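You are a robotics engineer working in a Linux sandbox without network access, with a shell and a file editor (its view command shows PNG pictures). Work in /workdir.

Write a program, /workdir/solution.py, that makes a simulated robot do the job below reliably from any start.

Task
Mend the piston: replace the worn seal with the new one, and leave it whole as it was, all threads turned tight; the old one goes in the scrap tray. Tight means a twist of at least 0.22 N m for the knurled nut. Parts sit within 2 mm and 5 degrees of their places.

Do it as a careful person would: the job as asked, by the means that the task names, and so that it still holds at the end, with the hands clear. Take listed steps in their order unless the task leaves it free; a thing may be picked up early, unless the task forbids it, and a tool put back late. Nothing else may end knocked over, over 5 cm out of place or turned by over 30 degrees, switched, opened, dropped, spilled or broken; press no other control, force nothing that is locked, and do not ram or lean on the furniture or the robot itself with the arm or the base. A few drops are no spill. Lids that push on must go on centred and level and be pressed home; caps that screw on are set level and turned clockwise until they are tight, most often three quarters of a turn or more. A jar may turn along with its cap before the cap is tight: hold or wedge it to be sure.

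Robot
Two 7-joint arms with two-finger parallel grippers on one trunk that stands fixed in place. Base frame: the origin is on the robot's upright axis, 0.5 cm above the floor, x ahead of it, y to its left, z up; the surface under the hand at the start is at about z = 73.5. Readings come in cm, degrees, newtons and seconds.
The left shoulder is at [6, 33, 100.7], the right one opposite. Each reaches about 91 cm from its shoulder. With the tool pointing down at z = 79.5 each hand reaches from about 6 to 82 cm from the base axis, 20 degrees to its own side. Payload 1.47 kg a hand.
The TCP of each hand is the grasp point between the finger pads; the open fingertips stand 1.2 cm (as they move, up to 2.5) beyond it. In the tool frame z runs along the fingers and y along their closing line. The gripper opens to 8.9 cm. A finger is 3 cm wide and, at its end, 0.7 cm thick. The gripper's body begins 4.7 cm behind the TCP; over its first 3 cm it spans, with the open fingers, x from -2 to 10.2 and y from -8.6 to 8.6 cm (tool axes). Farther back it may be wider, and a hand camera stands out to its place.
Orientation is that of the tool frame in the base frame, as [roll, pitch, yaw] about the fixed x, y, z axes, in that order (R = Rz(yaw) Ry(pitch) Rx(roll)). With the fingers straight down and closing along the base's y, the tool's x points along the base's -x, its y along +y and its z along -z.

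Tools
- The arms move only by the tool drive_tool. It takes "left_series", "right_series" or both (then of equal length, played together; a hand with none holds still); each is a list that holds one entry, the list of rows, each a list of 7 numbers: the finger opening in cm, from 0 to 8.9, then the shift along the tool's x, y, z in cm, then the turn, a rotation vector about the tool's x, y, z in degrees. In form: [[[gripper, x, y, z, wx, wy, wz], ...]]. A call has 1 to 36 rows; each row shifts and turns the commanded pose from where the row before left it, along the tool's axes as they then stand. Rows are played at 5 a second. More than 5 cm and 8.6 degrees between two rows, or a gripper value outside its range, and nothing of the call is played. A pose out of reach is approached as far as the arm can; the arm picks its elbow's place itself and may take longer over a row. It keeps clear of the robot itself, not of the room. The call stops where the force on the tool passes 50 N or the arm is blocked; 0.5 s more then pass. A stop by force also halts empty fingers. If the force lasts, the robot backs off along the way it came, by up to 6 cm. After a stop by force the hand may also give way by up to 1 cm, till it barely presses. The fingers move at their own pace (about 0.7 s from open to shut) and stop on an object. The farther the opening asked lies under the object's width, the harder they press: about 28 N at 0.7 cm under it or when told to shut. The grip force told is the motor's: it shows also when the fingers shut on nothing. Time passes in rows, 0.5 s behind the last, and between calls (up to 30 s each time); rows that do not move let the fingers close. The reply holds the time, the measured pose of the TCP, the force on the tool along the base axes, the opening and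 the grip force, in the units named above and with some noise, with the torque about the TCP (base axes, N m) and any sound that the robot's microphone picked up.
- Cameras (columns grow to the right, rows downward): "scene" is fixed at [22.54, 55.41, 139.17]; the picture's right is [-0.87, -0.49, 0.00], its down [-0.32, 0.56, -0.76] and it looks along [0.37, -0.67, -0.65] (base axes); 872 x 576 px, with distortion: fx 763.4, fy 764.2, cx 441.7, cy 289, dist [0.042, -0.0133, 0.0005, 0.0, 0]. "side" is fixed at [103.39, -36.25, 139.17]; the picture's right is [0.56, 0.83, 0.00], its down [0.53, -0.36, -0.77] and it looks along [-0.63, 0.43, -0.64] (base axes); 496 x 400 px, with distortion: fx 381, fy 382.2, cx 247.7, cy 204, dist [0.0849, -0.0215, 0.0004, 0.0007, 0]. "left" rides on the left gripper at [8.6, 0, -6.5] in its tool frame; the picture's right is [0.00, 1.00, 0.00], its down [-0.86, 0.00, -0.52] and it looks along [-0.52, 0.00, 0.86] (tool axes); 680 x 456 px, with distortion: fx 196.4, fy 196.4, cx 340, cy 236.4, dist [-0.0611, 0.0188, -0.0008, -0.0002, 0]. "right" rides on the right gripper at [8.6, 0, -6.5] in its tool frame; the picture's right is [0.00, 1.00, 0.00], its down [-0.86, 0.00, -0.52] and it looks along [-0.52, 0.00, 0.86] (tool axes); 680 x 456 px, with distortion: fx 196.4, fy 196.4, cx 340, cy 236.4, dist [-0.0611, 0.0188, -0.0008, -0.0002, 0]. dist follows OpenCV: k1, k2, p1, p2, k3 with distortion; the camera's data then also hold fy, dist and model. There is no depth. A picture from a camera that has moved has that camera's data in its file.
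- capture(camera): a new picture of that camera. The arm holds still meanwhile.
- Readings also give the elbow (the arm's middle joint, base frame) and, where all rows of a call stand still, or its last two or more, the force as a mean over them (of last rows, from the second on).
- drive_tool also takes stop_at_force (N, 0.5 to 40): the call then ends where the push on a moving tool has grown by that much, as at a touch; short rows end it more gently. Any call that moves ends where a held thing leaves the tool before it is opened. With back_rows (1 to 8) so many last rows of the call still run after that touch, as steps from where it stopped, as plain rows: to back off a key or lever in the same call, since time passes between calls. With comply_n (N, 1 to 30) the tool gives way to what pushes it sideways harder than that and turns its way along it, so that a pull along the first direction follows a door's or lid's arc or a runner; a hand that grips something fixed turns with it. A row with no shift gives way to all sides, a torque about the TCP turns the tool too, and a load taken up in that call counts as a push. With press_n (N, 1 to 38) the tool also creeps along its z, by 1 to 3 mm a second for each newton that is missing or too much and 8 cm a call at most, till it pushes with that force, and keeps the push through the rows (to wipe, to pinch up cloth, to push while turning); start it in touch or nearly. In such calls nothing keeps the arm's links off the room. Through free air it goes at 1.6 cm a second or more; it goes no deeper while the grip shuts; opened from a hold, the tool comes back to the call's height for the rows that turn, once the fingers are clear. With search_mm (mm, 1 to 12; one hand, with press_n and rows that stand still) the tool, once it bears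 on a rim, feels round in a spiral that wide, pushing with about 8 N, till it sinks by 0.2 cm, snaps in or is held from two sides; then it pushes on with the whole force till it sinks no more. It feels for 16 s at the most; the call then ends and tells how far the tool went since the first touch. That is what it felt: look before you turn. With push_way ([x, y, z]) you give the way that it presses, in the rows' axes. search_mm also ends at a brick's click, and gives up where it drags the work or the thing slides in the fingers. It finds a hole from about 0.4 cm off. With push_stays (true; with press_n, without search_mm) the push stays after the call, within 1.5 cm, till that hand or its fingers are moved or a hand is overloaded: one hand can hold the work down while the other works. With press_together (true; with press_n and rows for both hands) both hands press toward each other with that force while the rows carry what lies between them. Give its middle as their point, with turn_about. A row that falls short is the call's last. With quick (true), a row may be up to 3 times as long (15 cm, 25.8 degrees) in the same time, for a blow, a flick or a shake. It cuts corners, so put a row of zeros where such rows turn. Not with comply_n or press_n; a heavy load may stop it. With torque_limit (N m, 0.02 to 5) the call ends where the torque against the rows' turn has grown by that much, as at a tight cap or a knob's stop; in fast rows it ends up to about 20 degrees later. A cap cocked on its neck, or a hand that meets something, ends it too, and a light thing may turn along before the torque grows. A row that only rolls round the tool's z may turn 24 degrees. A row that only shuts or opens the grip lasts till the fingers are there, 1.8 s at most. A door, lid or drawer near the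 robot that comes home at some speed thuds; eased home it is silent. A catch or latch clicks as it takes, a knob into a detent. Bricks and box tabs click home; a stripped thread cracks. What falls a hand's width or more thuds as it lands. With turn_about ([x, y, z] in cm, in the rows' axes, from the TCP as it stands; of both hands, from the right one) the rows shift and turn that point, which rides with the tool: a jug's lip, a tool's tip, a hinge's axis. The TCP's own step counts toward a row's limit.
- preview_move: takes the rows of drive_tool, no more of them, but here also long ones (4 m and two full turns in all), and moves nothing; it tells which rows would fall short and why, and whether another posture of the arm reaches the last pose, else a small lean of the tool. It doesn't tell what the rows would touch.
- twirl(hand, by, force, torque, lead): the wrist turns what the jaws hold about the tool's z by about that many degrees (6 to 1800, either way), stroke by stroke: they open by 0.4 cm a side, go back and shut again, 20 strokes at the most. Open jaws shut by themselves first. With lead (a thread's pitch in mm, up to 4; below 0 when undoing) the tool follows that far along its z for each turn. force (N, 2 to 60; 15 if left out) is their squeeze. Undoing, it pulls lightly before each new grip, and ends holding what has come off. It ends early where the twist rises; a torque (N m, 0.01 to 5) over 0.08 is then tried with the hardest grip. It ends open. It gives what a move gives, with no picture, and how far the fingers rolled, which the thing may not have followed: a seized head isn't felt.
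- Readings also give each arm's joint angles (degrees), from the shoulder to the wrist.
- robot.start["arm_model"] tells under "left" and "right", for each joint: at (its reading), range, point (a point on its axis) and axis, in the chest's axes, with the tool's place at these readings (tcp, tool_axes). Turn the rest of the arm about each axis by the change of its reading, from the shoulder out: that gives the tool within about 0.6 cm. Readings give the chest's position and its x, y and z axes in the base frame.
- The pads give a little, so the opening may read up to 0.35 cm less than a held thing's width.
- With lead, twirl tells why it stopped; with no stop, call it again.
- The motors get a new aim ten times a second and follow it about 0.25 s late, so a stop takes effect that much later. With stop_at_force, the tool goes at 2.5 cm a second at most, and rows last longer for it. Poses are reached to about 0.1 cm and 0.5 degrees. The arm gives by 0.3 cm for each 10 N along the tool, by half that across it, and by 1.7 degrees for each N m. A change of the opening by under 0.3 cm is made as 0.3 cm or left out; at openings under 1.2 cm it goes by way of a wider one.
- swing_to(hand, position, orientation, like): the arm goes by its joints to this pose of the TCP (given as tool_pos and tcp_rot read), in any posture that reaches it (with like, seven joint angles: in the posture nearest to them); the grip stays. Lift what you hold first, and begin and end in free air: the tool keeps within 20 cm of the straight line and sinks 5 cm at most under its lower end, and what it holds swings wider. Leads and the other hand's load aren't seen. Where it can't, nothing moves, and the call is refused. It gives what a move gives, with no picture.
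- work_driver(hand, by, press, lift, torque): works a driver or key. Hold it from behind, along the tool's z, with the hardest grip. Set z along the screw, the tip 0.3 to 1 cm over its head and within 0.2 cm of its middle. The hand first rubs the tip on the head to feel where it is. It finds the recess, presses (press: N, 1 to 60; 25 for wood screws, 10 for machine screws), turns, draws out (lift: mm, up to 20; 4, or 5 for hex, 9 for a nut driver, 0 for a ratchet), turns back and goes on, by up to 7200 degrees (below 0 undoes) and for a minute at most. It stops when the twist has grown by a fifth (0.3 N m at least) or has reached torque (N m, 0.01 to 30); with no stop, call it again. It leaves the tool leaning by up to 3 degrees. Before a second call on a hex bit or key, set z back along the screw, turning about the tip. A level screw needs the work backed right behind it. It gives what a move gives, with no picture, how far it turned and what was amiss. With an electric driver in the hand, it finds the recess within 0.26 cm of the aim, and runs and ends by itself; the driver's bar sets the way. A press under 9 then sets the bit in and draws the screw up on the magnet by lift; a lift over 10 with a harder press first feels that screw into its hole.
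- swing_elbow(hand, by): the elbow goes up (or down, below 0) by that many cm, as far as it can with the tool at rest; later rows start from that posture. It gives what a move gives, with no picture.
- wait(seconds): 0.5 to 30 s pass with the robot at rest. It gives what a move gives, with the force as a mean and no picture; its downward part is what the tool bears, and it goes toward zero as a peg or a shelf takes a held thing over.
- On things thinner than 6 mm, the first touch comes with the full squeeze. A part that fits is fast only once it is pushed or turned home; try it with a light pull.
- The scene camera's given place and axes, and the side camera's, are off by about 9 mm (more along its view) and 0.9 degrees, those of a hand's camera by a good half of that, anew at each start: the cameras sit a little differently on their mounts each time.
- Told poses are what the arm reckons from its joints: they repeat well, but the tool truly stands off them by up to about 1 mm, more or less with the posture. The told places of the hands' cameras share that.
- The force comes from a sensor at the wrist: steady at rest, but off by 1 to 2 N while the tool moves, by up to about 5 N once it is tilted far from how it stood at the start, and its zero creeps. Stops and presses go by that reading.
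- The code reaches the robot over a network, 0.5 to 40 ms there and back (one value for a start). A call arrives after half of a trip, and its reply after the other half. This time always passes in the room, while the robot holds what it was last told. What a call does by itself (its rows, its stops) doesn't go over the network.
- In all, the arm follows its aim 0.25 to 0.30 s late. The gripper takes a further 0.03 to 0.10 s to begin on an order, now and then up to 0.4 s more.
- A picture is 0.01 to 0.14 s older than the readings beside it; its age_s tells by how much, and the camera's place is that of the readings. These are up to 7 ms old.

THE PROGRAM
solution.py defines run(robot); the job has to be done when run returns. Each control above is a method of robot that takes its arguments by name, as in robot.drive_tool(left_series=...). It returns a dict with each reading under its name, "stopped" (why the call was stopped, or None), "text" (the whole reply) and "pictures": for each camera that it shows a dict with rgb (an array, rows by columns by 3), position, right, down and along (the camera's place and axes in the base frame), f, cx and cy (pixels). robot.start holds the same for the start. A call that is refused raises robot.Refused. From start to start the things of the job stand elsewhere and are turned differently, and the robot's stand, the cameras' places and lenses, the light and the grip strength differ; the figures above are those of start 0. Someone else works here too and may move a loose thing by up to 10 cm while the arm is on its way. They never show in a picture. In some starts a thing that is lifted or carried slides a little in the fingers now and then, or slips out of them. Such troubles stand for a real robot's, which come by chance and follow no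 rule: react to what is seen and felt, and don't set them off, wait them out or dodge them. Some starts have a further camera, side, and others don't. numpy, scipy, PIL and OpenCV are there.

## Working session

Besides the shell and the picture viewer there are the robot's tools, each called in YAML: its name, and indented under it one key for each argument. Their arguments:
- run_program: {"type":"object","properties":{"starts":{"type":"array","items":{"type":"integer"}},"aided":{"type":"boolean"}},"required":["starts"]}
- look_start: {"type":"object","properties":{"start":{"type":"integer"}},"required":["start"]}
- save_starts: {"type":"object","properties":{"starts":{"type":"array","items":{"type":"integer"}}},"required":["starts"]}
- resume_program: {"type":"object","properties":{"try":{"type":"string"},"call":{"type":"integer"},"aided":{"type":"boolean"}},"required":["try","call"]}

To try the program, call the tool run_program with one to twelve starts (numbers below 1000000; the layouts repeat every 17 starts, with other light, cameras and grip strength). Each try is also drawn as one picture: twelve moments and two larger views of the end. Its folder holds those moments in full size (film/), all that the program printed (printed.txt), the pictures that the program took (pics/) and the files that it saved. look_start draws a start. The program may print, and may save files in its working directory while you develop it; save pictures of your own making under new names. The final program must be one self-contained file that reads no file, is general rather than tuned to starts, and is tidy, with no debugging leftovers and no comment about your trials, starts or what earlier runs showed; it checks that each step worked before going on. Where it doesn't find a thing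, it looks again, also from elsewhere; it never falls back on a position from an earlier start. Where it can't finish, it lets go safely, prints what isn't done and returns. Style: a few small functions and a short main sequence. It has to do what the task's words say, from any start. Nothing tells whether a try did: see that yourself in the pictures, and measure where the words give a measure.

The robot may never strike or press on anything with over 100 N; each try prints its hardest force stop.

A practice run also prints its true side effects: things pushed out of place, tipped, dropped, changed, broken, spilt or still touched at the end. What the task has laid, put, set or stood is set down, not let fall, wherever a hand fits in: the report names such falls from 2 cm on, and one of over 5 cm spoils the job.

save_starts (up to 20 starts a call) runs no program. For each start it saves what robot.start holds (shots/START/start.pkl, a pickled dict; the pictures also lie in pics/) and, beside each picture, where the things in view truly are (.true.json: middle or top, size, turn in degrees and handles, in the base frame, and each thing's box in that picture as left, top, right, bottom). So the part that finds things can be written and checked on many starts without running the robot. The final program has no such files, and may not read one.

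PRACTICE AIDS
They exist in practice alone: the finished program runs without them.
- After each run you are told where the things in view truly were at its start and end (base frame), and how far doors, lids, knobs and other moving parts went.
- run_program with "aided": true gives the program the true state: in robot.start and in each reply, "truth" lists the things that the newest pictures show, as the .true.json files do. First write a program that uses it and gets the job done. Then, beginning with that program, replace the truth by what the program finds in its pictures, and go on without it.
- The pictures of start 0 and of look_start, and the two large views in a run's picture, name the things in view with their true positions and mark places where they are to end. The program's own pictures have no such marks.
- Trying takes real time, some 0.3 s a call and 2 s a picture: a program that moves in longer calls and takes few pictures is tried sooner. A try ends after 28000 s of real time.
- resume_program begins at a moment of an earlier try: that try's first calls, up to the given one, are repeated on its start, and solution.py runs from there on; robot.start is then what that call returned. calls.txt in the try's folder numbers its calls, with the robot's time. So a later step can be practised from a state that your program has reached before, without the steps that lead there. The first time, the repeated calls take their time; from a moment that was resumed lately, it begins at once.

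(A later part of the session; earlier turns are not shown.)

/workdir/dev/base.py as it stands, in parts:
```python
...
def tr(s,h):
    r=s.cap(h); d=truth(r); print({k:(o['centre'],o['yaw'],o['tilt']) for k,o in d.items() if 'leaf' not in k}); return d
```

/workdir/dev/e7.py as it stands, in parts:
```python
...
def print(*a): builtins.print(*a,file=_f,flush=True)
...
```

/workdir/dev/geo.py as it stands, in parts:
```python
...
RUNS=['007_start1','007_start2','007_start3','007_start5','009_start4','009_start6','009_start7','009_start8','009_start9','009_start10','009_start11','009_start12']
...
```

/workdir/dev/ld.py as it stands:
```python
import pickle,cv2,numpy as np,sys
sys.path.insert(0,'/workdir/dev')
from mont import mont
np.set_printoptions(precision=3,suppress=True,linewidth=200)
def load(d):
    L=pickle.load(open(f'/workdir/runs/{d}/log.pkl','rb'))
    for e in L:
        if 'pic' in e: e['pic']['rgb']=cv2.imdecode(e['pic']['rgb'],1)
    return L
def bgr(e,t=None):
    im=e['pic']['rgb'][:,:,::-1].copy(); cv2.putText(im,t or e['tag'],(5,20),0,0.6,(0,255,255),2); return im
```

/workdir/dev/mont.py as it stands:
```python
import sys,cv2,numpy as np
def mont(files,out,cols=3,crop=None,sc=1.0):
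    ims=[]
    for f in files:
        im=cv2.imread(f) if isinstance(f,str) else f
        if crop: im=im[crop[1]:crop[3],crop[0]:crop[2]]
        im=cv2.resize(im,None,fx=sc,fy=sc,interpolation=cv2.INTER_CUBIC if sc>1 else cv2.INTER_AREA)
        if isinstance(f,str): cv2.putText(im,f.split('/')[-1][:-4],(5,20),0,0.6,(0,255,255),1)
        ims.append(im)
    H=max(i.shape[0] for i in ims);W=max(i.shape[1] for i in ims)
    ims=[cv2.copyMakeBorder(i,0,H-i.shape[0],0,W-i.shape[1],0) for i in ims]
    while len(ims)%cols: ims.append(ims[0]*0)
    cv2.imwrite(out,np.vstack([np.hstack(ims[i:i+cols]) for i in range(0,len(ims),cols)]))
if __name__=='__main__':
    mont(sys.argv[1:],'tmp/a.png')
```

```bash
cd /workdir && cat > dev/vision.py <<'E'
"""Replace the worn seal of the filler piston. Units: cm, degrees, newtons."""
from collections import namedtuple

import cv2
import numpy as np
from scipy.ndimage import gaussian_filter1d
from scipy.optimize import least_squares
from scipy.spatial.transform import Rotation

# seat: height of the underside above the table when the part is on the piston.
# tint: log(R/G), log(B/G) and log(G)/2 of the top face, relative to white.
# dark_wall: the side wall looks like the top face, so it belongs to the outline.
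Part = namedtuple("Part", "name width bore height seat tint dark_wall")
NUT = Part("knurled nut", 3.4, 0.0, 1.8, 11.2, (0.0, 0.0, -0.7), True)
PLATE = Part("end plate", 4.8, 1.15, 1.0, 10.2, (0.0, 0.0, -0.2), False)
RING = Part("guide ring", 5.1, 2.9, 1.2, 9.0, (0.0, 0.0, 0.0), False)
WORN = Part("worn seal", 5.2, 2.9, 1.2, 7.8, (0.3, -0.5, -0.4), False)
SEAL = Part("new seal", 5.2, 2.9, 1.2, 7.8, (-0.9, 0.7, -0.4), True)

BASE_HALF, BASE_TOP, BASE_TINT = 6.5, 1.5, (-0.35, 0.45, -0.45)
LABEL_HALF, LABEL_OFFSET = np.array([1.3, 5.5]), 4.6
SCRAP_RADIUS, SCRAP_HEIGHT, SCRAP_TINT = 7.5, 3.0, (1.1, 0.0, -0.8)
UP = np.array([0.0, 0.0, 1.0])


def heading(degrees):
    """Level unit vector(s) at this angle from the base's x."""
    angle = np.radians(degrees)
    return np.stack([np.cos(angle), np.sin(angle), 0 * angle], axis=-1)


class Camera:
    """What is learnt about a hand camera: its mounting error and its white."""

    def __init__(self):
        self.mount = np.zeros(6)
        self.white = np.full(3, 180.0)


class View:
    """One picture of a hand camera."""

    def __init__(self, picture, camera):
        self.picture, self.camera = picture, camera
        self.axes = np.array([picture[k] for k in ("right", "down", "along")])
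        self.rgb = cv2.GaussianBlur(picture["rgb"].astype("f4"), (0, 0), 0.7)

    def project(self, points):
        p, mount = self.picture, self.camera.mount
        turn = Rotation.from_rotvec(mount[3:], degrees=True).as_matrix()
        local = ((points - p["position"]) @ self.axes.T - mount[:3]) @ turn
        x, y = (local[..., i] / np.maximum(local[..., 2], 1) for i in (0, 1))
        k1, k2, p1, p2, k3 = p["dist"]
        r = x * x + y * y
        gain = 1 + r * (k1 + r * (k2 + r * k3))
        u = p["cx"] + p["f"] * (x * gain + 2 * p1 * x * y + p2 * (r + 2 * x * x))
        v = p["cy"] + p["fy"] * (y * gain + p1 * (r + 2 * y * y) + 2 * p2 * x * y)
        return np.stack([u, v], axis=-1).clip(-999, 1999)

    def colours(self, points):
        """Colours at a 2-D array of points, relative to white; black outside the picture."""
        rgb = cv2.remap(self.rgb, self.project(points).astype("f4"), None, cv2.INTER_CUBIC)
        return np.maximum(rgb, 4) / self.camera.white

    def plan(self, centre, radius, step):
        """A level grid of points round the centre, and the tint seen at each."""
        points = centre + np.mgrid[-radius:radius:step, -radius:radius:step, :1].T[0]
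        r, g, b = np.log(self.colours(points)).transpose(2, 0, 1)
        return points, np.dstack([r - g, b - g, g / 2])


def likeness(tints, tint):
    return np.exp(-((tints - tint) ** 2).sum(-1) / (2 * 0.3 ** 2))


def mean_under(image, kernel):
    """The image's mean under the kernel, for every place of the kernel."""
    return cv2.filter2D(image, -1, kernel / np.abs(kernel).sum(), borderType=cv2.BORDER_CONSTANT)


def offsets(radius, step):
    """A kernel's grid, as complex numbers x + iy."""
    line = np.arange(-int(radius / step), int(radius / step) + 1) * step
    return line + 1j * line[:, None]


def peak(points, scores):
    return scores.max(), points.reshape(-1, 3)[scores.argmax()]


def match_piston(view, centre, radius):
    """Best score and rough pose (middle of the base's top, bearing of the label)."""
    points, tints = view.plan(centre, radius + 9, 0.25)
    blue = likeness(tints, BASE_TINT)
    white = likeness(tints, 0) - blue
    found = []
    for bearing in range(0, 360, 5):
        grid = offsets(11, 0.25) * np.exp(-1j * np.radians(bearing))
        square = np.maximum(abs(grid.real), abs(grid.imag))
        label = (abs(grid.real - LABEL_OFFSET) < LABEL_HALF[0]) & (abs(grid.imag) < LABEL_HALF[1])
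        base = mean_under(blue, (square < BASE_HALF) & (abs(grid) > 3) & ~label)
        around = mean_under(blue, abs(square - BASE_HALF - 1) < 0.6)
        score, place = peak(points, (base - around).clip(0) * mean_under(white, label))
        found.append((score, np.append(place, bearing)))
    return max(found, key=lambda f: f[0])


def match_part(view, part, centre, radius):
    """Best score and rough place (middle of the underside) of a part lying at the centre's height."""
    lift = UP * part.height * (0.5 if part is NUT else 1)
    points, tints = view.plan(centre + lift, radius + 3, 0.125)
    dy, dx = np.gradient(tints, axis=(0, 1))
    edges = ((dx + 1j * dy) ** 2).sum(-1)
    edges /= abs(edges) + 0.02 ** 2
    grid = offsets(3, 0.125)
    rims = abs(abs(grid) - part.width / 2) < 0.2
    if part.bore:
        rims |= abs(abs(grid) - part.bore / 2) < 0.2
    radial = rims * np.exp(2j * np.angle(grid))
    roundness = mean_under(edges.real, radial.real) + mean_under(edges.imag, radial.imag)
    face = (abs(grid) > part.bore / 2 + 0.2) & (abs(grid) < part.width / 2 - 0.2)
    return peak(points - lift, roundness * mean_under(likeness(tints, part.tint), face))


def label_outline(pose, view):
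    """Points on the label's edge and their outward normals."""
    long, short = np.linspace(-0.9, 0.9, 16), np.linspace(-0.7, 0.7, 8)
    rim = np.r_[np.c_[np.ones(16), long], np.c_[short, np.ones(8)]]
    rim = np.r_[rim, -rim]
    axes = heading(pose[3] + np.array([0, 90]))
    return pose[:3] + (rim * LABEL_HALF + [LABEL_OFFSET, 0]) @ axes, np.trunc(rim) @ axes


def part_outline(part):
    """The function that gives the part's edge points and outward normals for a place and a view."""
    def outline(place, view):
        normals = heading(np.arange(0, 360, 7.5))
        top = place + UP * part.height
        points = top + normals * part.width / 2
        if part.dark_wall:
            points[((view.picture["position"] - points) * normals).sum(1) > 0, 2] = place[2]
        if part.bore:
            inner = normals[::int(part.width / part.bore)]
            return np.r_[points, top + inner * part.bore / 2], np.r_[normals, -inner]
        return points, normals
    return outline


def snap(view, outline, pose, reach):
    """A trace: for each point of the outline the pixel and the normal of the strongest edge near it."""
    points, normals = outline(pose, view)
    steps = np.arange(-reach - 0.1, reach + 0.11, 0.02)
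    rays = points[:, None] + steps[:, None] * normals[:, None]
    slope = np.linalg.norm(gaussian_filter1d(view.colours(rays), 3, axis=1, order=1), axis=2)
    edge = rays[np.arange(len(rays)), slope[:, 5:-5].argmax(1) + 5]
    pixels = view.project(edge)
    along = view.project(edge + 0.01 * np.cross(UP, normals)) - pixels
    return view, pixels, along[:, ::-1] * [1, -1] / (np.linalg.norm(along, axis=1)[:, None] + 1e-9)


def misfit(outline, pose, traces):
    """Distances in pixels from the outline to the traced edges, less the even spread that blur gives."""
    gaps = np.concatenate([((view.project(outline(pose, view)[0]) - pixels) * normals).sum(1)
                           for view, pixels, normals in traces])
    return gaps - gaps.clip(-0.8, 0.8).mean() * 0.8


def solve(errors, start):
    return least_squares(errors, start, loss="cauchy", f_scale=0.4, max_nfev=30).x


def follow(view, outline, pose):
    """Refine a rough pose on one view: the pose, its trace, and the share of edge points that agree."""
    height = pose[2]
    for reach in (0.45, 0.25, 0.25):
        trace = snap(view, outline, pose, reach)
        pose = solve(lambda p: np.append(misfit(outline, p, [trace]), 0.5 * (p[2] - height)), pose)
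    return pose, trace, np.mean(abs(misfit(outline, pose, [trace])) < 0.7)


def fit_mount(camera, pose, traces):
    """Set the camera's mounting error so that all traces of the label agree; gives the piston's pose."""
    def errors(values):
        camera.mount = values[4:]
        return np.append(misfit(label_outline, values[:4], traces), 0.2 * camera.mount)

    values = solve(errors, least_squares(errors, np.append(pose, camera.mount), loss="soft_l1").x)
    camera.mount = values[4:]
    return values[:4]
E
cat > dev/t1.py <<'E'
import sys;sys.path.insert(0,'dev')
from ld import *
from vision import *
import time
from geo import RUNS
NM={'knurled nut':NUT,'end plate':PLATE,'guide ring':RING,'worn seal':WORN,'seal':SEAL}
def calib(L,verbose=False):
    cam=Camera(); tr=[]; t=L[0]['truth']['filler piston']; sc=[]
    c=np.array([55,0,75.])
    for i,e in enumerate(L[:6]):
        v=View(e['pic'],cam); t0=time.time(); s,p=match_piston(v,c,30 if i==0 else 3); t1=time.time()
        if i==0: c=p[:3]
        p,T,ok=follow(v,label_outline,p); tr.append(T); sc.append((round(s,2),round(ok,2)))
    p=fit_mount(cam,p,tr); dz=t['foot_top_z'][0]+BASE_TOP-p[2]; cam.mount[:3]+=v.axes@UP*dz; p[2]+=dz
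    P,N=label_outline(p,v); cam.white=cam.white*np.median(v.colours((P-.4*N)[None])[0],0)
    if verbose: print(p[:2]-t['centre'][:2],round(dz,2),np.array(sc).T.tolist(),cam.white.round())
    return cam,p
if __name__=='__main__':
  C={};tint={}
  for d in RUNS:
    L=load(d); cam,p=calib(L,True); C[d]=(cam.mount,cam.white,p,L[0]['h'])
    def tn(v,P):
        r,g,b=np.log(np.median(v.colours(P[None])[0],0)); return [r-g,b-g,g/2]
    for e in L:
        if e['h']!=L[0]['h'] or d=='007_start2': continue
        v=View(e['pic'],cam)
        if e['tag']=='cal':
            tint.setdefault('base',[]).append(tn(v,p[:3]+heading(p[3]+np.r_[70:100:5,-100:-70:5])*5.5))
        if e is L[0]:
            t=e['truth']['scrap tray']; tint.setdefault('scrap',[]).append(tn(v,t['centre']+heading(np.arange(0,360,20))*4))
            t=e['truth']['seal']; tint.setdefault('sealfar',[]).append(tn(v,t['centre']+UP*.6+heading(np.arange(0,360,20))*2))
            tint.setdefault('wood',[]).append(tn(v,p[:3]+heading(np.arange(120,240,10))*12))
        if e['tag'].startswith(('lying','stack')):
            n=e['tag'][6:]; q=NM[n]; t=e['truth'][n]
            tint.setdefault(e['tag'],[]).append(tn(v,t['centre']+UP*q.height/2+heading(np.arange(0,360,20))*(q.width+q.bore)/4))
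  pickle.dump(C,open('tmp/cal.pkl','wb'))
  for k,v in tint.items(): print(k,len(v),np.median(v,0),np.min(v,0),np.max(v,0))
E
time python3 dev/t1.py
```

```text
[-0.021  0.014] 0.3 [[0.45, 0.43, 0.45, 0.46, 0.43, 0.42], [1.0, 1.0, 1.0, 1.0, 1.0, 1.0]] [178. 180. 180.]
[0.072 0.03 ] -1.33 [[0.46, 0.43, 0.37, 0.33, 0.44, 0.41], [1.0, 0.9, 1.0, 0.9, 1.0, 1.0]] [181. 183. 180.]
[-0.023  0.078] 0.46 [[0.5, 0.47, 0.46, 0.5, 0.49, 0.47], [1.0, 1.0, 1.0, 1.0, 1.0, 1.0]] [180. 181. 180.]
[-0.027  0.024] 6.02 [[0.42, 0.4, 0.43, 0.45, 0.39, 0.4], [1.0, 1.0, 0.92, 1.0, 1.0, 1.0]] [204. 203. 193.]
[ 0.003 -0.067] -1.17 [[0.41, 0.38, 0.28, 0.38, 0.37, 0.38], [1.0, 0.94, 1.0, 0.92, 0.96, 1.0]] [166. 166. 165.]
[-0.01   0.014] 0.24 [[0.38, 0.38, 0.4, 0.42, 0.38, 0.41], [1.0, 1.0, 1.0, 1.0, 1.0, 1.0]] [182. 180. 172.]
[0.136 0.04 ] -1.28 [[0.29, 0.26, 0.19, 0.27, 0.24, 0.25], [1.0, 1.0, 1.0, 1.0, 1.0, 1.0]] [172. 158. 145.]
[ 0.05 -0.01] 3.77 [[0.43, 0.41, 0.39, 0.41, 0.41, 0.4], [1.0, 1.0, 1.0, 1.0, 1.0, 1.0]] [192. 197. 201.]
[-0.086  0.102] -4.76 [[0.46, 0.44, 0.4, 0.47, 0.44, 0.4], [1.0, 1.0, 1.0, 1.0, 1.0, 1.0]] [208. 205. 195.]
[ 0.02  -0.004] -0.95 [[0.39, 0.35, 0.29, 0.36, 0.33, 0.31], [1.0, 1.0, 0.98, 0.94, 1.0, 1.0]] [239. 239. 228.]
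[0.012 0.106] 0.45 [[0.4, 0.38, 0.34, 0.36, 0.37, 0.33], [1.0, 1.0, 1.0, 1.0, 1.0, 1.0]] [190. 184. 173.]
[0.035 0.034] -1.19 [[0.38, 0.39, 0.3, 0.37, 0.36, 0.32], [1.0, 1.0, 0.94, 1.0, 1.0, 1.0]] [213. 207. 193.]
base 55 [-0.226  0.369 -0.469] [-0.257  0.174 -0.617] [-0.098  0.402 -0.383]
scrap 11 [ 0.792 -0.058 -0.599] [ 0.691 -0.115 -0.732] [ 0.83  -0.013 -0.471]
sealfar 11 [-0.506  0.56  -0.368] [-0.573  0.44  -0.491] [-0.321  0.628 -0.291]
wood 11 [ 0.23  -0.324 -0.219] [ 0.216 -0.342 -0.363] [ 0.247 -0.306 -0.203]
stack knurled nut 11 [ 0.002  0.015 -0.865] [-0.02  -0.01  -0.916] [ 0.016  0.059 -0.751]
lying knurled nut 20 [ 0.003  0.03  -0.835] [-0.018 -0.015 -0.908] [ 0.023  0.052 -0.708]
stack end plate 11 [ 0.008  0.001 -0.224] [-0.002 -0.022 -0.274] [ 0.021  0.009 -0.157]
lying end plate 20 [ 0.007 -0.002 -0.251] [-0.003 -0.027 -0.295] [ 0.018  0.014 -0.146]
stack guide ring 11 [ 0.003 -0.001 -0.02 ] [ 0.002 -0.008 -0.087] [0.011 0.008 0.056]
lying guide ring 20 [ 0.01  -0.004 -0.03 ] [-0.006 -0.032 -0.169] [0.028 0.005 0.079]
stack worn seal 11 [ 0.222 -0.293 -0.533] [ 0.203 -0.346 -0.574] [ 0.249 -0.251 -0.472]
lying worn seal 10 [ 0.23  -0.305 -0.476] [ 0.212 -0.35  -0.568] [ 0.273 -0.271 -0.318]
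lying seal 9 [-0.674  0.653 -0.423] [-0.762  0.604 -0.492] [-0.61   0.706 -0.34 ]
real	0m35.042s
user	0m34.560s
sys	0m0.436s
```

```bash
cd /workdir && python3 - <<'E'
s=open('dev/vision.py').read()
s=s.replace("(0.0, 0.0, -0.7)","(0.0, 0.0, -0.83)").replace("(0.0, 0.0, -0.2)","(0.0, 0.0, -0.23)").replace("(0.3, -0.5, -0.4)","(0.23, -0.3, -0.48)").replace("(-0.9, 0.7, -0.4)","(-0.62, 0.62, -0.4)").replace("(-0.35, 0.45, -0.45)","(-0.23, 0.36, -0.46)").replace("(1.1, 0.0, -0.8)","(0.8, -0.06, -0.6)")
i=s.index("def fit_mount")
s=s[:i]+'''def fit_mount(camera, pose, height):
    """Set the mounting error so that the camera's traces of the label, at this height, agree."""
    def errors(values):
        camera.mount = values[3:]
        gaps = misfit(label_outline, np.insert(values[:3], 2, height), camera.traces)
        return np.append(gaps, 0.2 * camera.mount)

    rough = least_squares(errors, np.append(pose[[0, 1, 3]], camera.mount), loss="soft_l1").x
    camera.mount = solve(errors, rough)[3:]
'''
open('dev/vision.py','w').write(s)
s=open('dev/t1.py').read()
s=s.replace("p=fit_mount(cam,p,tr); dz=t['foot_top_z'][0]+BASE_TOP-p[2]; cam.mount[:3]+=v.axes@UP*dz; p[2]+=dz","cam.traces=tr; z=t['foot_top_z'][0]+BASE_TOP; fit_mount(cam,p,z); p=follow(v,label_outline,match_piston(v,np.r_[p[:2],z],2)[1])[0]; dz=cam.mount[:3]@v.axes@UP")
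s=s.replace("round(dz,2),np.array(sc).T.tolist(),cam.white.round()","round(p[2]-z,2),round(dz,2),np.array(sc).T.min(1)")
s=s.replace("  for k,v in tint","  if 0:\n   for k,v in tint")
open('dev/t1.py','w').write(s)
E
python3 dev/t1.py
cat > dev/t2.py <<'E'
from t1 import *
C=pickle.load(open('tmp/cal.pkl','rb')); R={}
rng=np.random.default_rng(0)
for d in RUNS:
    if d=='007_start2': continue
    L=load(d); cam=Camera(); cam.mount,cam.white,p,h=C[d]
    for e in L:
        if e['h']==h and e['tag'].startswith(('lying','stack','done')):
            v=View(e['pic'],cam); n=e['tag'].split(' ',1)[1]; q=NM[n]; t=e['truth'][n]; c=t['centre']-UP*q.height/2
            s,x=match_part(v,q,c+rng.uniform(-1,1,3)*[2,2,.4],12); x2,_,ok=follow(v,part_outline(q),x)
            r=v.axes[0]; f=np.cross(r,UP); A=np.array([f,r,UP])
            R.setdefault(e['tag'],[]).append([s,ok,*(A@(x2-c))])
            if np.abs(x2-c).max()>.5: print(d,e['tag'],s,ok,x-c,x2-c)
np.set_printoptions(precision=2)
for k,v in R.items(): print(k.ljust(18),len(v),np.median(v,0),np.std(v,0)[2:],np.min(v,0)[:2])
E
python3 dev/t2.py
```

```text
[-0.034  0.013] -0.01 0.26 [0.45 1.  ]
[0.078 0.014] 0.01 -1.31 [0.29 0.9 ]
[-0.017  0.072] -0.06 -0.24 [0.49 1.  ]
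[-0.011  0.03 ] 0.05 -0.39 [0.48 0.92]
[ 0.033 -0.049] -0.07 -0.72 [0.3  0.92]
[-0.002  0.033] -0.05 -0.39 [0.45 1.  ]
[0.134 0.045] -0.02 -0.87 [0.29 1.  ]
[ 0.045 -0.015] -0.05 0.4 [0.4 1. ]
[-0.066  0.097] -0.08 -0.75 [0.46 1.  ]
[ 0.011 -0.006] -0.04 -1.21 [0.35 0.92]
[0.02  0.109] -0.04 0.3 [0.43 1.  ]
[0.027 0.031] 0.06 -0.78 [0.41 0.94]
007_start1 stack knurled nut 0.9234903419908753 0.75 [ 0.423 -0.046 -0.367] [ 0.538  0.021 -1.217]
007_start1 lying knurled nut 1.268779710816611 0.875 [-0.059  0.003  0.33 ] [ 0.64   0.02  -1.297]
007_start1 stack end plate 1.0048545631039776 0.4666666666666667 [-0.448  0.043  0.035] [-0.939  0.079  0.419]
007_start1 lying end plate 1.4002764483790169 0.9 [-0.01   0.013 -0.398] [ 0.104  0.004 -0.63 ]
007_start1 lying worn seal 1.1648083752872067 0.9166666666666666 [-0.503  0.057  0.118] [ 0.066  0.034 -0.512]
007_start1 lying seal 1.180017350284679 0.90625 [-0.663  0.285  0.398] [ 0.088  0.039 -0.583]
007_start1 done end plate 0.9965598307607908 0.4166666666666667 [-0.319  0.036 -0.143] [-0.797  0.072  0.308]
007_start1 lying knurled nut 1.200731247142687 0.875 [ 0.377 -0.023 -0.087] [ 0.672  0.029 -1.299]
007_start1 done knurled nut 1.0662638658105956 0.4583333333333333 [-0.189 -0.341  0.099] [0.668 0.542 1.397]
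007_start3 stack knurled nut 1.0121314729994637 0.8333333333333334 [-0.164  0.081  0.23 ] [ 0.487  0.05  -1.191]
007_start3 lying knurled nut 1.2712849686116532 0.8958333333333334 [ 0.582  0.131 -0.353] [ 0.625  0.127 -1.33 ]
007_start3 stack end plate 1.0363849392874198 0.38333333333333336 [-0.406  0.101 -0.04 ] [-0.819  0.092  0.34 ]
007_start3 lying end plate 1.4099300094565757 0.9166666666666666 [-0.065  0.048 -0.358] [ 0.128  0.051 -0.597]
007_start3 lying seal 1.2937065438435418 0.8541666666666666 [-0.363  0.193 -0.   ] [ 0.11   0.062 -0.586]
007_start3 done guide ring 0.8463085701127224 0.4895833333333333 [-0.76   0.242  0.229] [-0.022  0.14  -0.672]
007_start3 lying end plate 1.31197029345999 0.8166666666666667 [-0.466  0.063  0.169] [ 0.053  0.06  -0.523]
007_start3 done end plate 1.0697379349831284 0.4666666666666667 [-0.522  0.085  0.183] [-0.636  0.111  0.295]
007_start3 lying knurled nut 1.2469291181693851 0.9583333333333334 [ 0.585  0.122 -0.388] [ 0.562  0.125 -1.295]
007_start5 lying knurled nut 1.2201406310382954 0.8958333333333334 [ 0.414 -0.08  -0.214] [ 0.51  -0.101 -1.117]
007_start5 lying end plate 1.294744269223727 0.9333333333333333 [-0.594  0.146  0.345] [ 0.107 -0.052 -0.649]
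007_start5 lying worn seal 1.3173101806610368 0.9270833333333334 [-0.111 -0.01  -0.347] [ 0.026 -0.    -0.557]
007_start5 lying seal 1.2279133855462854 0.875 [-0.498  0.596  0.373] [ 0.05  -0.018 -0.554]
007_start5 done guide ring 0.890946440937456 0.46875 [-0.597  0.219  0.043] [-0.171  0.064 -0.592]
007_start5 done end plate 1.0354438065023754 0.35 [-0.473  0.147  0.101] [-0.724  0.243  0.403]
007_start5 lying knurled nut 1.2288003789032373 0.9166666666666666 [ 0.211 -0.022  0.042] [ 0.482 -0.095 -1.155]
007_start5 done knurled nut 1.0939287647514018 0.3333333333333333 [-0.624 -0.357 -0.284] [0.897 0.109 1.065]
009_start4 stack knurled nut 0.8419018264589561 0.3333333333333333 [ 0.626  0.015 -0.366] [-0.478 -0.161  0.641]
009_start4 lying knurled nut 1.2727034824089627 0.9166666666666666 [-0.084 -0.088  0.264] [ 0.455 -0.091 -1.164]
009_start4 stack end plate 0.8869262612079328 0.5666666666666667 [-0.085 -0.165 -0.337] [ 0.054 -0.105 -0.525]
009_start4 lying worn seal 1.1377673685620322 0.9375 [-0.64  -0.296  0.29 ] [ 0.008 -0.106 -0.508]
009_start4 lying seal 1.3297006596983787 0.9479166666666666 [-0.35   0.043 -0.125] [ 0.013  0.007 -0.543]
009_start4 done end plate 0.8506450172805943 0.25 [-0.195 -0.142 -0.266] [-0.747 -0.151  0.166]
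009_start4 lying knurled nut 1.2682560427215401 0.9166666666666666 [ 0.082 -0.109  0.049] [ 0.491 -0.096 -1.212]
009_start4 done knurled nut 0.8896406448873495 0.6458333333333334 [0.188 0.027 0.021] [ 0.295  0.282 -1.056]
009_start6 stack knurled nut 1.0381543798021728 0.875 [-0.156 -0.019  0.386] [ 0.503 -0.003 -1.103]
009_start6 lying knurled nut 1.3145474806215405 0.7708333333333334 [ 0.036 -0.099  0.218] [ 0.644  0.012 -1.326]
009_start6 stack end plate 0.9424247408690343 0.6166666666666667 [-0.337 -0.016 -0.144] [ 0.209 -0.036 -0.694]
009_start6 lying end plate 1.4503996527865113 0.9 [-0.125 -0.06  -0.244] [ 0.096 -0.067 -0.544]
009_start6 stack worn seal 0.7380032208705729 0.5833333333333334 [-0.166 -0.073 -0.35 ] [ 0.04  -0.015 -0.59 ]
009_start6 lying seal 1.1985245047587256 0.8333333333333334 [-0.756  0.139  0.33 ] [ 0.081 -0.111 -0.658]
009_start6 done seal 0.6937532848178507 0.53125 [-0.186 -0.089 -0.298] [ 0.05  -0.021 -0.512]
009_start6 lying end plate 1.4237867145966647 0.95 [-0.43  -0.103  0.169] [ 0.041 -0.05  -0.525]
009_start6 done end plate 0.9621792953066671 0.36666666666666664 [-0.659 -0.095  0.232] [-0.658 -0.05   0.143]
009_start6 lying knurled nut 1.3067556724494942 0.8333333333333334 [ 0.371 -0.06  -0.242] [ 0.6    0.009 -1.271]
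009_start6 done knurled nut 0.9298019143961084 0.7708333333333334 [-0.017  0.08   0.391] [-0.407 -0.332 -1.122]
009_start7 stack end plate 1.0946825656466168 0.4166666666666667 [-0.005  0.03  -0.348] [-0.546 -0.113  0.195]
009_start7 lying seal 1.2157573470994558 0.875 [-0.301  0.045  0.033] [ 0.188  0.009 -0.546]
009_start7 done end plate 1.0246678537338194 0.4 [-0.604 -0.11   0.203] [-0.85  -0.148  0.632]
009_start7 lying knurled nut 1.2865194396594688 0.8958333333333334 [0.155 0.03  0.291] [ 0.737  0.059 -1.388]
009_start7 done knurled nut 1.0073282735066993 0.75 [0.181 0.051 0.214] [ 0.294  0.519 -1.074]
009_start8 stack knurled nut 1.032551818508357 0.4375 [ 0.283  0.    -0.087] [ 0.331 -0.064 -0.704]
009_start8 lying knurled nut 1.2849006523725692 0.9166666666666666 [ 0.17   0.03  -0.057] [ 0.541  0.014 -1.227]
009_start8 stack end plate 1.020463656631138 0.5333333333333333 [-0.055 -0.03  -0.302] [ 0.12   0.006 -0.568]
009_start8 lying seal 1.2310527785216843 0.8645833333333334 [-0.363  0.132  0.071] [ 0.156 -0.066 -0.616]
009_start8 lying knurled nut 1.2681104710019013 0.875 [0.15  0.047 0.01 ] [ 0.589  0.017 -1.256]
009_start8 done knurled nut 0.863137866375881 0.3541666666666667 [-0.029 -0.097  0.307] [0.43  0.754 1.546]
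009_start9 stack knurled nut 0.9799794936391641 0.3958333333333333 [ 0.282  0.102 -0.222] [-0.71   0.242  0.926]
009_start9 lying knurled nut 1.23133559455194 0.9166666666666666 [-0.019  0.049  0.17 ] [ 0.457  0.086 -1.168]
009_start9 stack end plate 1.0685217078351377 0.31666666666666665 [-0.633  0.084  0.089] [-0.64   0.174 -0.004]
009_start9 lying end plate 1.3611526729387018 0.9333333333333333 [-0.455  0.111  0.06 ] [ 0.049  0.094 -0.578]
009_start9 lying seal 1.326801455201478 0.8125 [-0.338  0.34  -0.019] [ 0.065  0.133 -0.629]
009_start9 lying end plate 1.3587115302607213 0.9166666666666666 [-0.446  0.12   0.115] [ 0.039  0.1   -0.582]
009_start9 done end plate 1.0244445587289575 0.45 [-0.347  0.081 -0.118] [-0.579  0.179  0.133]
009_start9 lying knurled nut 1.2582892312109435 0.875 [ 0.454  0.082 -0.368] [ 0.414  0.094 -1.233]
009_start10 stack knurled nut 1.0588079983369043 0.8333333333333334 [ 0.283 -0.086 -0.087] [ 0.473 -0.026 -1.031]
009_start10 lying knurled nut 1.2748223413840567 0.8958333333333334 [ 0.117 -0.079  0.145] [ 0.556 -0.02  -1.205]
009_start10 stack end plate 0.9541748760750315 0.35 [-0.652 -0.095  0.153] [-0.726 -0.007  0.237]
009_start10 lying end plate 1.4284145406576731 0.8833333333333333 [-0.098  0.041 -0.257] [ 0.115  0.015 -0.566]
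009_start10 lying seal 1.2074912647236975 0.875 [-0.558  0.221  0.367] [ 0.115 -0.047 -0.543]
009_start10 lying end plate 1.2664865089120774 0.8833333333333333 [-0.512  0.031  0.222] [ 0.127  0.001 -0.62 ]
009_start10 done end plate 1.0613901528937473 0.4666666666666667 [-0.445 -0.066  0.029] [-0.624  0.009  0.195]
009_start10 lying knurled nut 1.2332322747918845 0.9166666666666666 [ 0.438 -0.083 -0.312] [ 0.571  0.004 -1.212]
009_start10 done knurled nut 0.8778364007040532 0.8125 [-0.125 -0.219  0.091] [-0.338 -0.443 -1.152]
009_start11 stack knurled nut 1.0658253797992643 0.8541666666666666 [0.151 0.092 0.186] [ 0.537  0.22  -1.196]
009_start11 lying knurled nut 1.1417617737546477 0.8958333333333334 [ 0.33   0.101 -0.171] [ 0.568  0.037 -1.273]
009_start11 stack end plate 0.9709291792031393 0.36666666666666664 [-0.583  0.031  0.157] [-0.72   0.006  0.247]
009_start11 lying end plate 1.3066145325573666 0.9333333333333333 [-0.343  0.012  0.137] [ 0.126  0.076 -0.511]
009_start11 lying worn seal 1.2302188456578256 0.9583333333333334 [-0.275 -0.072  0.051] [ 0.1    0.138 -0.518]
009_start12 stack knurled nut 1.0365503508892333 0.7083333333333334 [ 0.496  0.051 -0.268] [ 0.627  0.103 -1.159]
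009_start12 lying knurled nut 1.279083321879064 0.875 [ 0.508  0.079 -0.361] [ 0.465  0.133 -1.094]
009_start12 stack end plate 1.0727632727380276 0.36666666666666664 [-0.582 -0.08   0.231] [-0.819 -0.108  0.434]
stack knurled nut  11 [ 1.02  0.71  0.47  0.02 -1.03] [0.44 0.09 0.77] [0.84 0.33]
lying knurled nut  20 [ 1.27  0.9   0.56  0.02 -1.23] [0.16 0.06 0.33] [1.14 0.42]
stack end plate    11 [ 1.02  0.42 -0.64  0.01  0.19] [0.41 0.07 0.41] [0.89 0.32]
lying end plate    20 [ 1.38  0.9   0.07  0.01 -0.52] [0.08 0.05 0.08] [1.26 0.82]
stack guide ring   11 [ 1.19  0.83 -0.12  0.03 -0.26] [0.06 0.05 0.04] [1.  0.8]
lying guide ring   20 [ 1.22  0.95 -0.    0.03 -0.43] [0.05 0.05 0.04] [0.97 0.83]
stack worn seal    11 [ 0.71  0.56 -0.04  0.02 -0.43] [0.07 0.05 0.06] [0.57 0.51]
lying worn seal    10 [ 1.03  0.78 -0.02  0.   -0.43] [0.09 0.05 0.09] [0.72 0.61]
lying seal         9 [ 1.23  0.88  0.08  0.01 -0.58] [0.06 0.06 0.04] [1.18 0.81]
done seal          9 [ 0.69  0.53 -0.05  0.05 -0.4 ] [0.05 0.04 0.07] [0.45 0.45]
done guide ring    9 [ 1.19  0.77 -0.14  0.02 -0.28] [0.09 0.05 0.17] [0.85 0.47]
done end plate     9 [ 1.02  0.42 -0.65  0.01  0.19] [0.22 0.08 0.27] [0.85 0.25]
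done knurled nut   9 [ 0.93  0.46 -0.17  0.    0.19] [0.6  0.16 1.08] [0.82 0.33]
```

```bash
cd /workdir && sed -i 's/BASE_TINT = 6.5, 1.5/BASE_TINT = 6.5, 2.0/; s/"knurled nut", 3.4/"knurled nut", 3.2/' dev/vision.py && python3 dev/t1.py >/dev/null && sed -i "s/startswith(('lying','stack','done'))/startswith('lying')/" dev/t2.py && python3 dev/t2.py | tail -12
```

```text
009_start7 lying knurled nut 1.3099153545015507 0.4375 [ 0.502 -0.029  0.373] [-0.464  0.002  1.284]
009_start7 lying knurled nut 1.2667916374282384 0.3958333333333333 [ 1.001  0.018 -0.284] [-0.529 -0.023  1.427]
lying knurled nut  20 [ 1.18  0.85  0.15  0.01 -0.15] [0.2  0.06 0.46] [1.1 0.4]
lying end plate    20 [ 1.39  0.91  0.08  0.01 -0.01] [0.08 0.05 0.09] [1.26 0.82]
lying guide ring   20 [1.23 0.95 0.   0.03 0.07] [0.05 0.05 0.04] [1.06 0.82]
lying worn seal    10 [1.08 0.78 0.   0.   0.05] [0.09 0.06 0.09] [0.74 0.64]
lying seal         9 [ 1.35  0.86  0.08  0.01 -0.08] [0.07 0.06 0.04] [1.25 0.82]
```

```bash
cd /workdir && python3 - <<'E'
s=open('dev/vision.py').read()
s=s.replace('''self.rgb = cv2.GaussianBlur(picture["rgb"].astype("f4"), (0, 0), 0.7)''','''rows = len(picture["rgb"]) * 2 // 3  # the last third shows the gripper
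        self.rgb = cv2.GaussianBlur(picture["rgb"][:rows].astype("f4"), (0, 0), 0.7)''')
s=s.replace('''def likeness(tints, tint):
    return np.exp(-((tints - tint) ** 2).sum(-1) / (2 * 0.3 ** 2))''','''def likeness(tints, tint, spread=0.3):
    return np.exp(-((tints - tint) ** 2).sum(-1) / (2 * spread ** 2))''')
i=s.index("    rims = abs"); j=s.index("def label_outline")
s=s[:i]+'''    rims = [(abs(abs(grid) - d / 2) < 0.2) * np.exp(2j * np.angle(grid)) for d in (part.width, part.bore) if d]
    roundness = np.min([mean_under(edges.real, r.real) + mean_under(edges.imag, r.imag) for r in rims], axis=0)
    face = (abs(grid) > part.bore / 2 + 0.2) & (abs(grid) < part.width / 2 - 0.2)
    return peak(points - lift, roundness * mean_under(likeness(tints, part.tint, 0.2), face))


'''+s[j:]
s=s.replace("def follow(view, outline, pose):","def follow(view, outline, pose, slack):").replace("for reach in (0.45, 0.25, 0.25)","for reach in (slack, 0.3, 0.25)")
open('dev/vision.py','w').write(s)
s=open('dev/t1.py').read()
s=s.replace("follow(v,label_outline,p)","follow(v,label_outline,p,.45)").replace("2)[1])[0]","2)[1],.45)[0]")
open('dev/t1.py','w').write(s)
E
cat > dev/t3.py <<'E'
from t1 import *
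C=pickle.load(open('tmp/cal.pkl','rb')); R={}
for d in RUNS[::2]:
    L=load(d); cam=Camera(); cam.mount,cam.white,p,h=C[d]; z0=p[2]-2
    for e in L:
        if e['h']==h and (e['tag'].startswith(('lying','stack','done','above')) or e is L[0] or e is L[3]):
          v=View(e['pic'],cam); tp=np.array(e['read'][h+'_tool_pos'])
          for n,q in NM.items():
            c=e['truth'][n]['centre']-UP*q.height/2
            s,x=max((match_part(v,q,np.r_[tp[:2],z0+z],20) for z in(.2,2)),key=lambda f:f[0]); ok=0;x2=x
            if s>.3: x2,_,ok=follow(v,part_outline(q),x,(q.width-q.bore)/4)
            R.setdefault((n,bool(np.linalg.norm((x-c))<3.5)),[]).append((round(s,2),round(ok,2),round(x2[2]-z0,1),d[4:],e['tag']))
for k,v in sorted(R.items()):
    v.sort(); print(k,len(v),np.percentile([a[0] for a in v],[0,5,25,50,100]), [tuple(map(str,a)) for a in (v[-3:] if not k[1] else [])])
E
time python3 dev/t3.py
```

```text
('end plate', False) 72 [0.07  0.126 0.18  0.22  0.51 ] [('0.47', '0.82', '1.2', 'start4', 'lying guide ring'), ('0.49', '0.82', '1.0', 'start4', 'lying seal'), ('0.51', '0.8', '1.0', 'start4', 'lying guide ring')]
('end plate', True) 48 [0.39  0.434 0.907 1.14  1.4  ] []
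('guide ring', False) 96 [0.1   0.18  0.21  0.245 0.32 ] [('0.31', '0.32', '2.2', 'start9', 'lying seal'), ('0.31', '0.46', '4.9', 'start3', 'done guide ring'), ('0.32', '0.33', '5.7', 'start9', 'done guide ring')]
('guide ring', True) 24 [0.95  1.003 1.205 1.305 1.45 ] []
('knurled nut', False) 51 [0.07  0.195 0.375 0.45  0.64 ] [('0.58', '0.56', '2.4', 'start9', 'cal'), ('0.61', '0.65', '2.7', 'start4', 'cal'), ('0.64', '0.52', '4.8', 'start7', 'cal')]
('knurled nut', True) 69 [0.25  0.524 0.82  1.07  1.35 ] []
('seal', False) 88 [0.   0.   0.   0.02 0.28] [('0.23', '0', '0.2', 'start1', 'above seal'), ('0.26', '0', '2.0', 'start3', 'above seal'), ('0.28', '0', '2.0', 'start9', 'above seal')]
('seal', True) 32 [0.01  0.101 0.147 0.225 1.3  ] []
('worn seal', False) 75 [0.14 0.21 0.25 0.27 0.37] [('0.36', '0.49', '1.3', 'start9', 'stack worn seal'), ('0.36', '0.53', '2.6', 'start3', 'cal'), ('0.37', '0.45', '-2.2', 'start9', 'stack guide ring')]
('worn seal', True) 45 [0.41  0.698 1.    1.29  1.4  ] []
real	1m5.056s
user	1m6.886s
sys	0m0.651s
```

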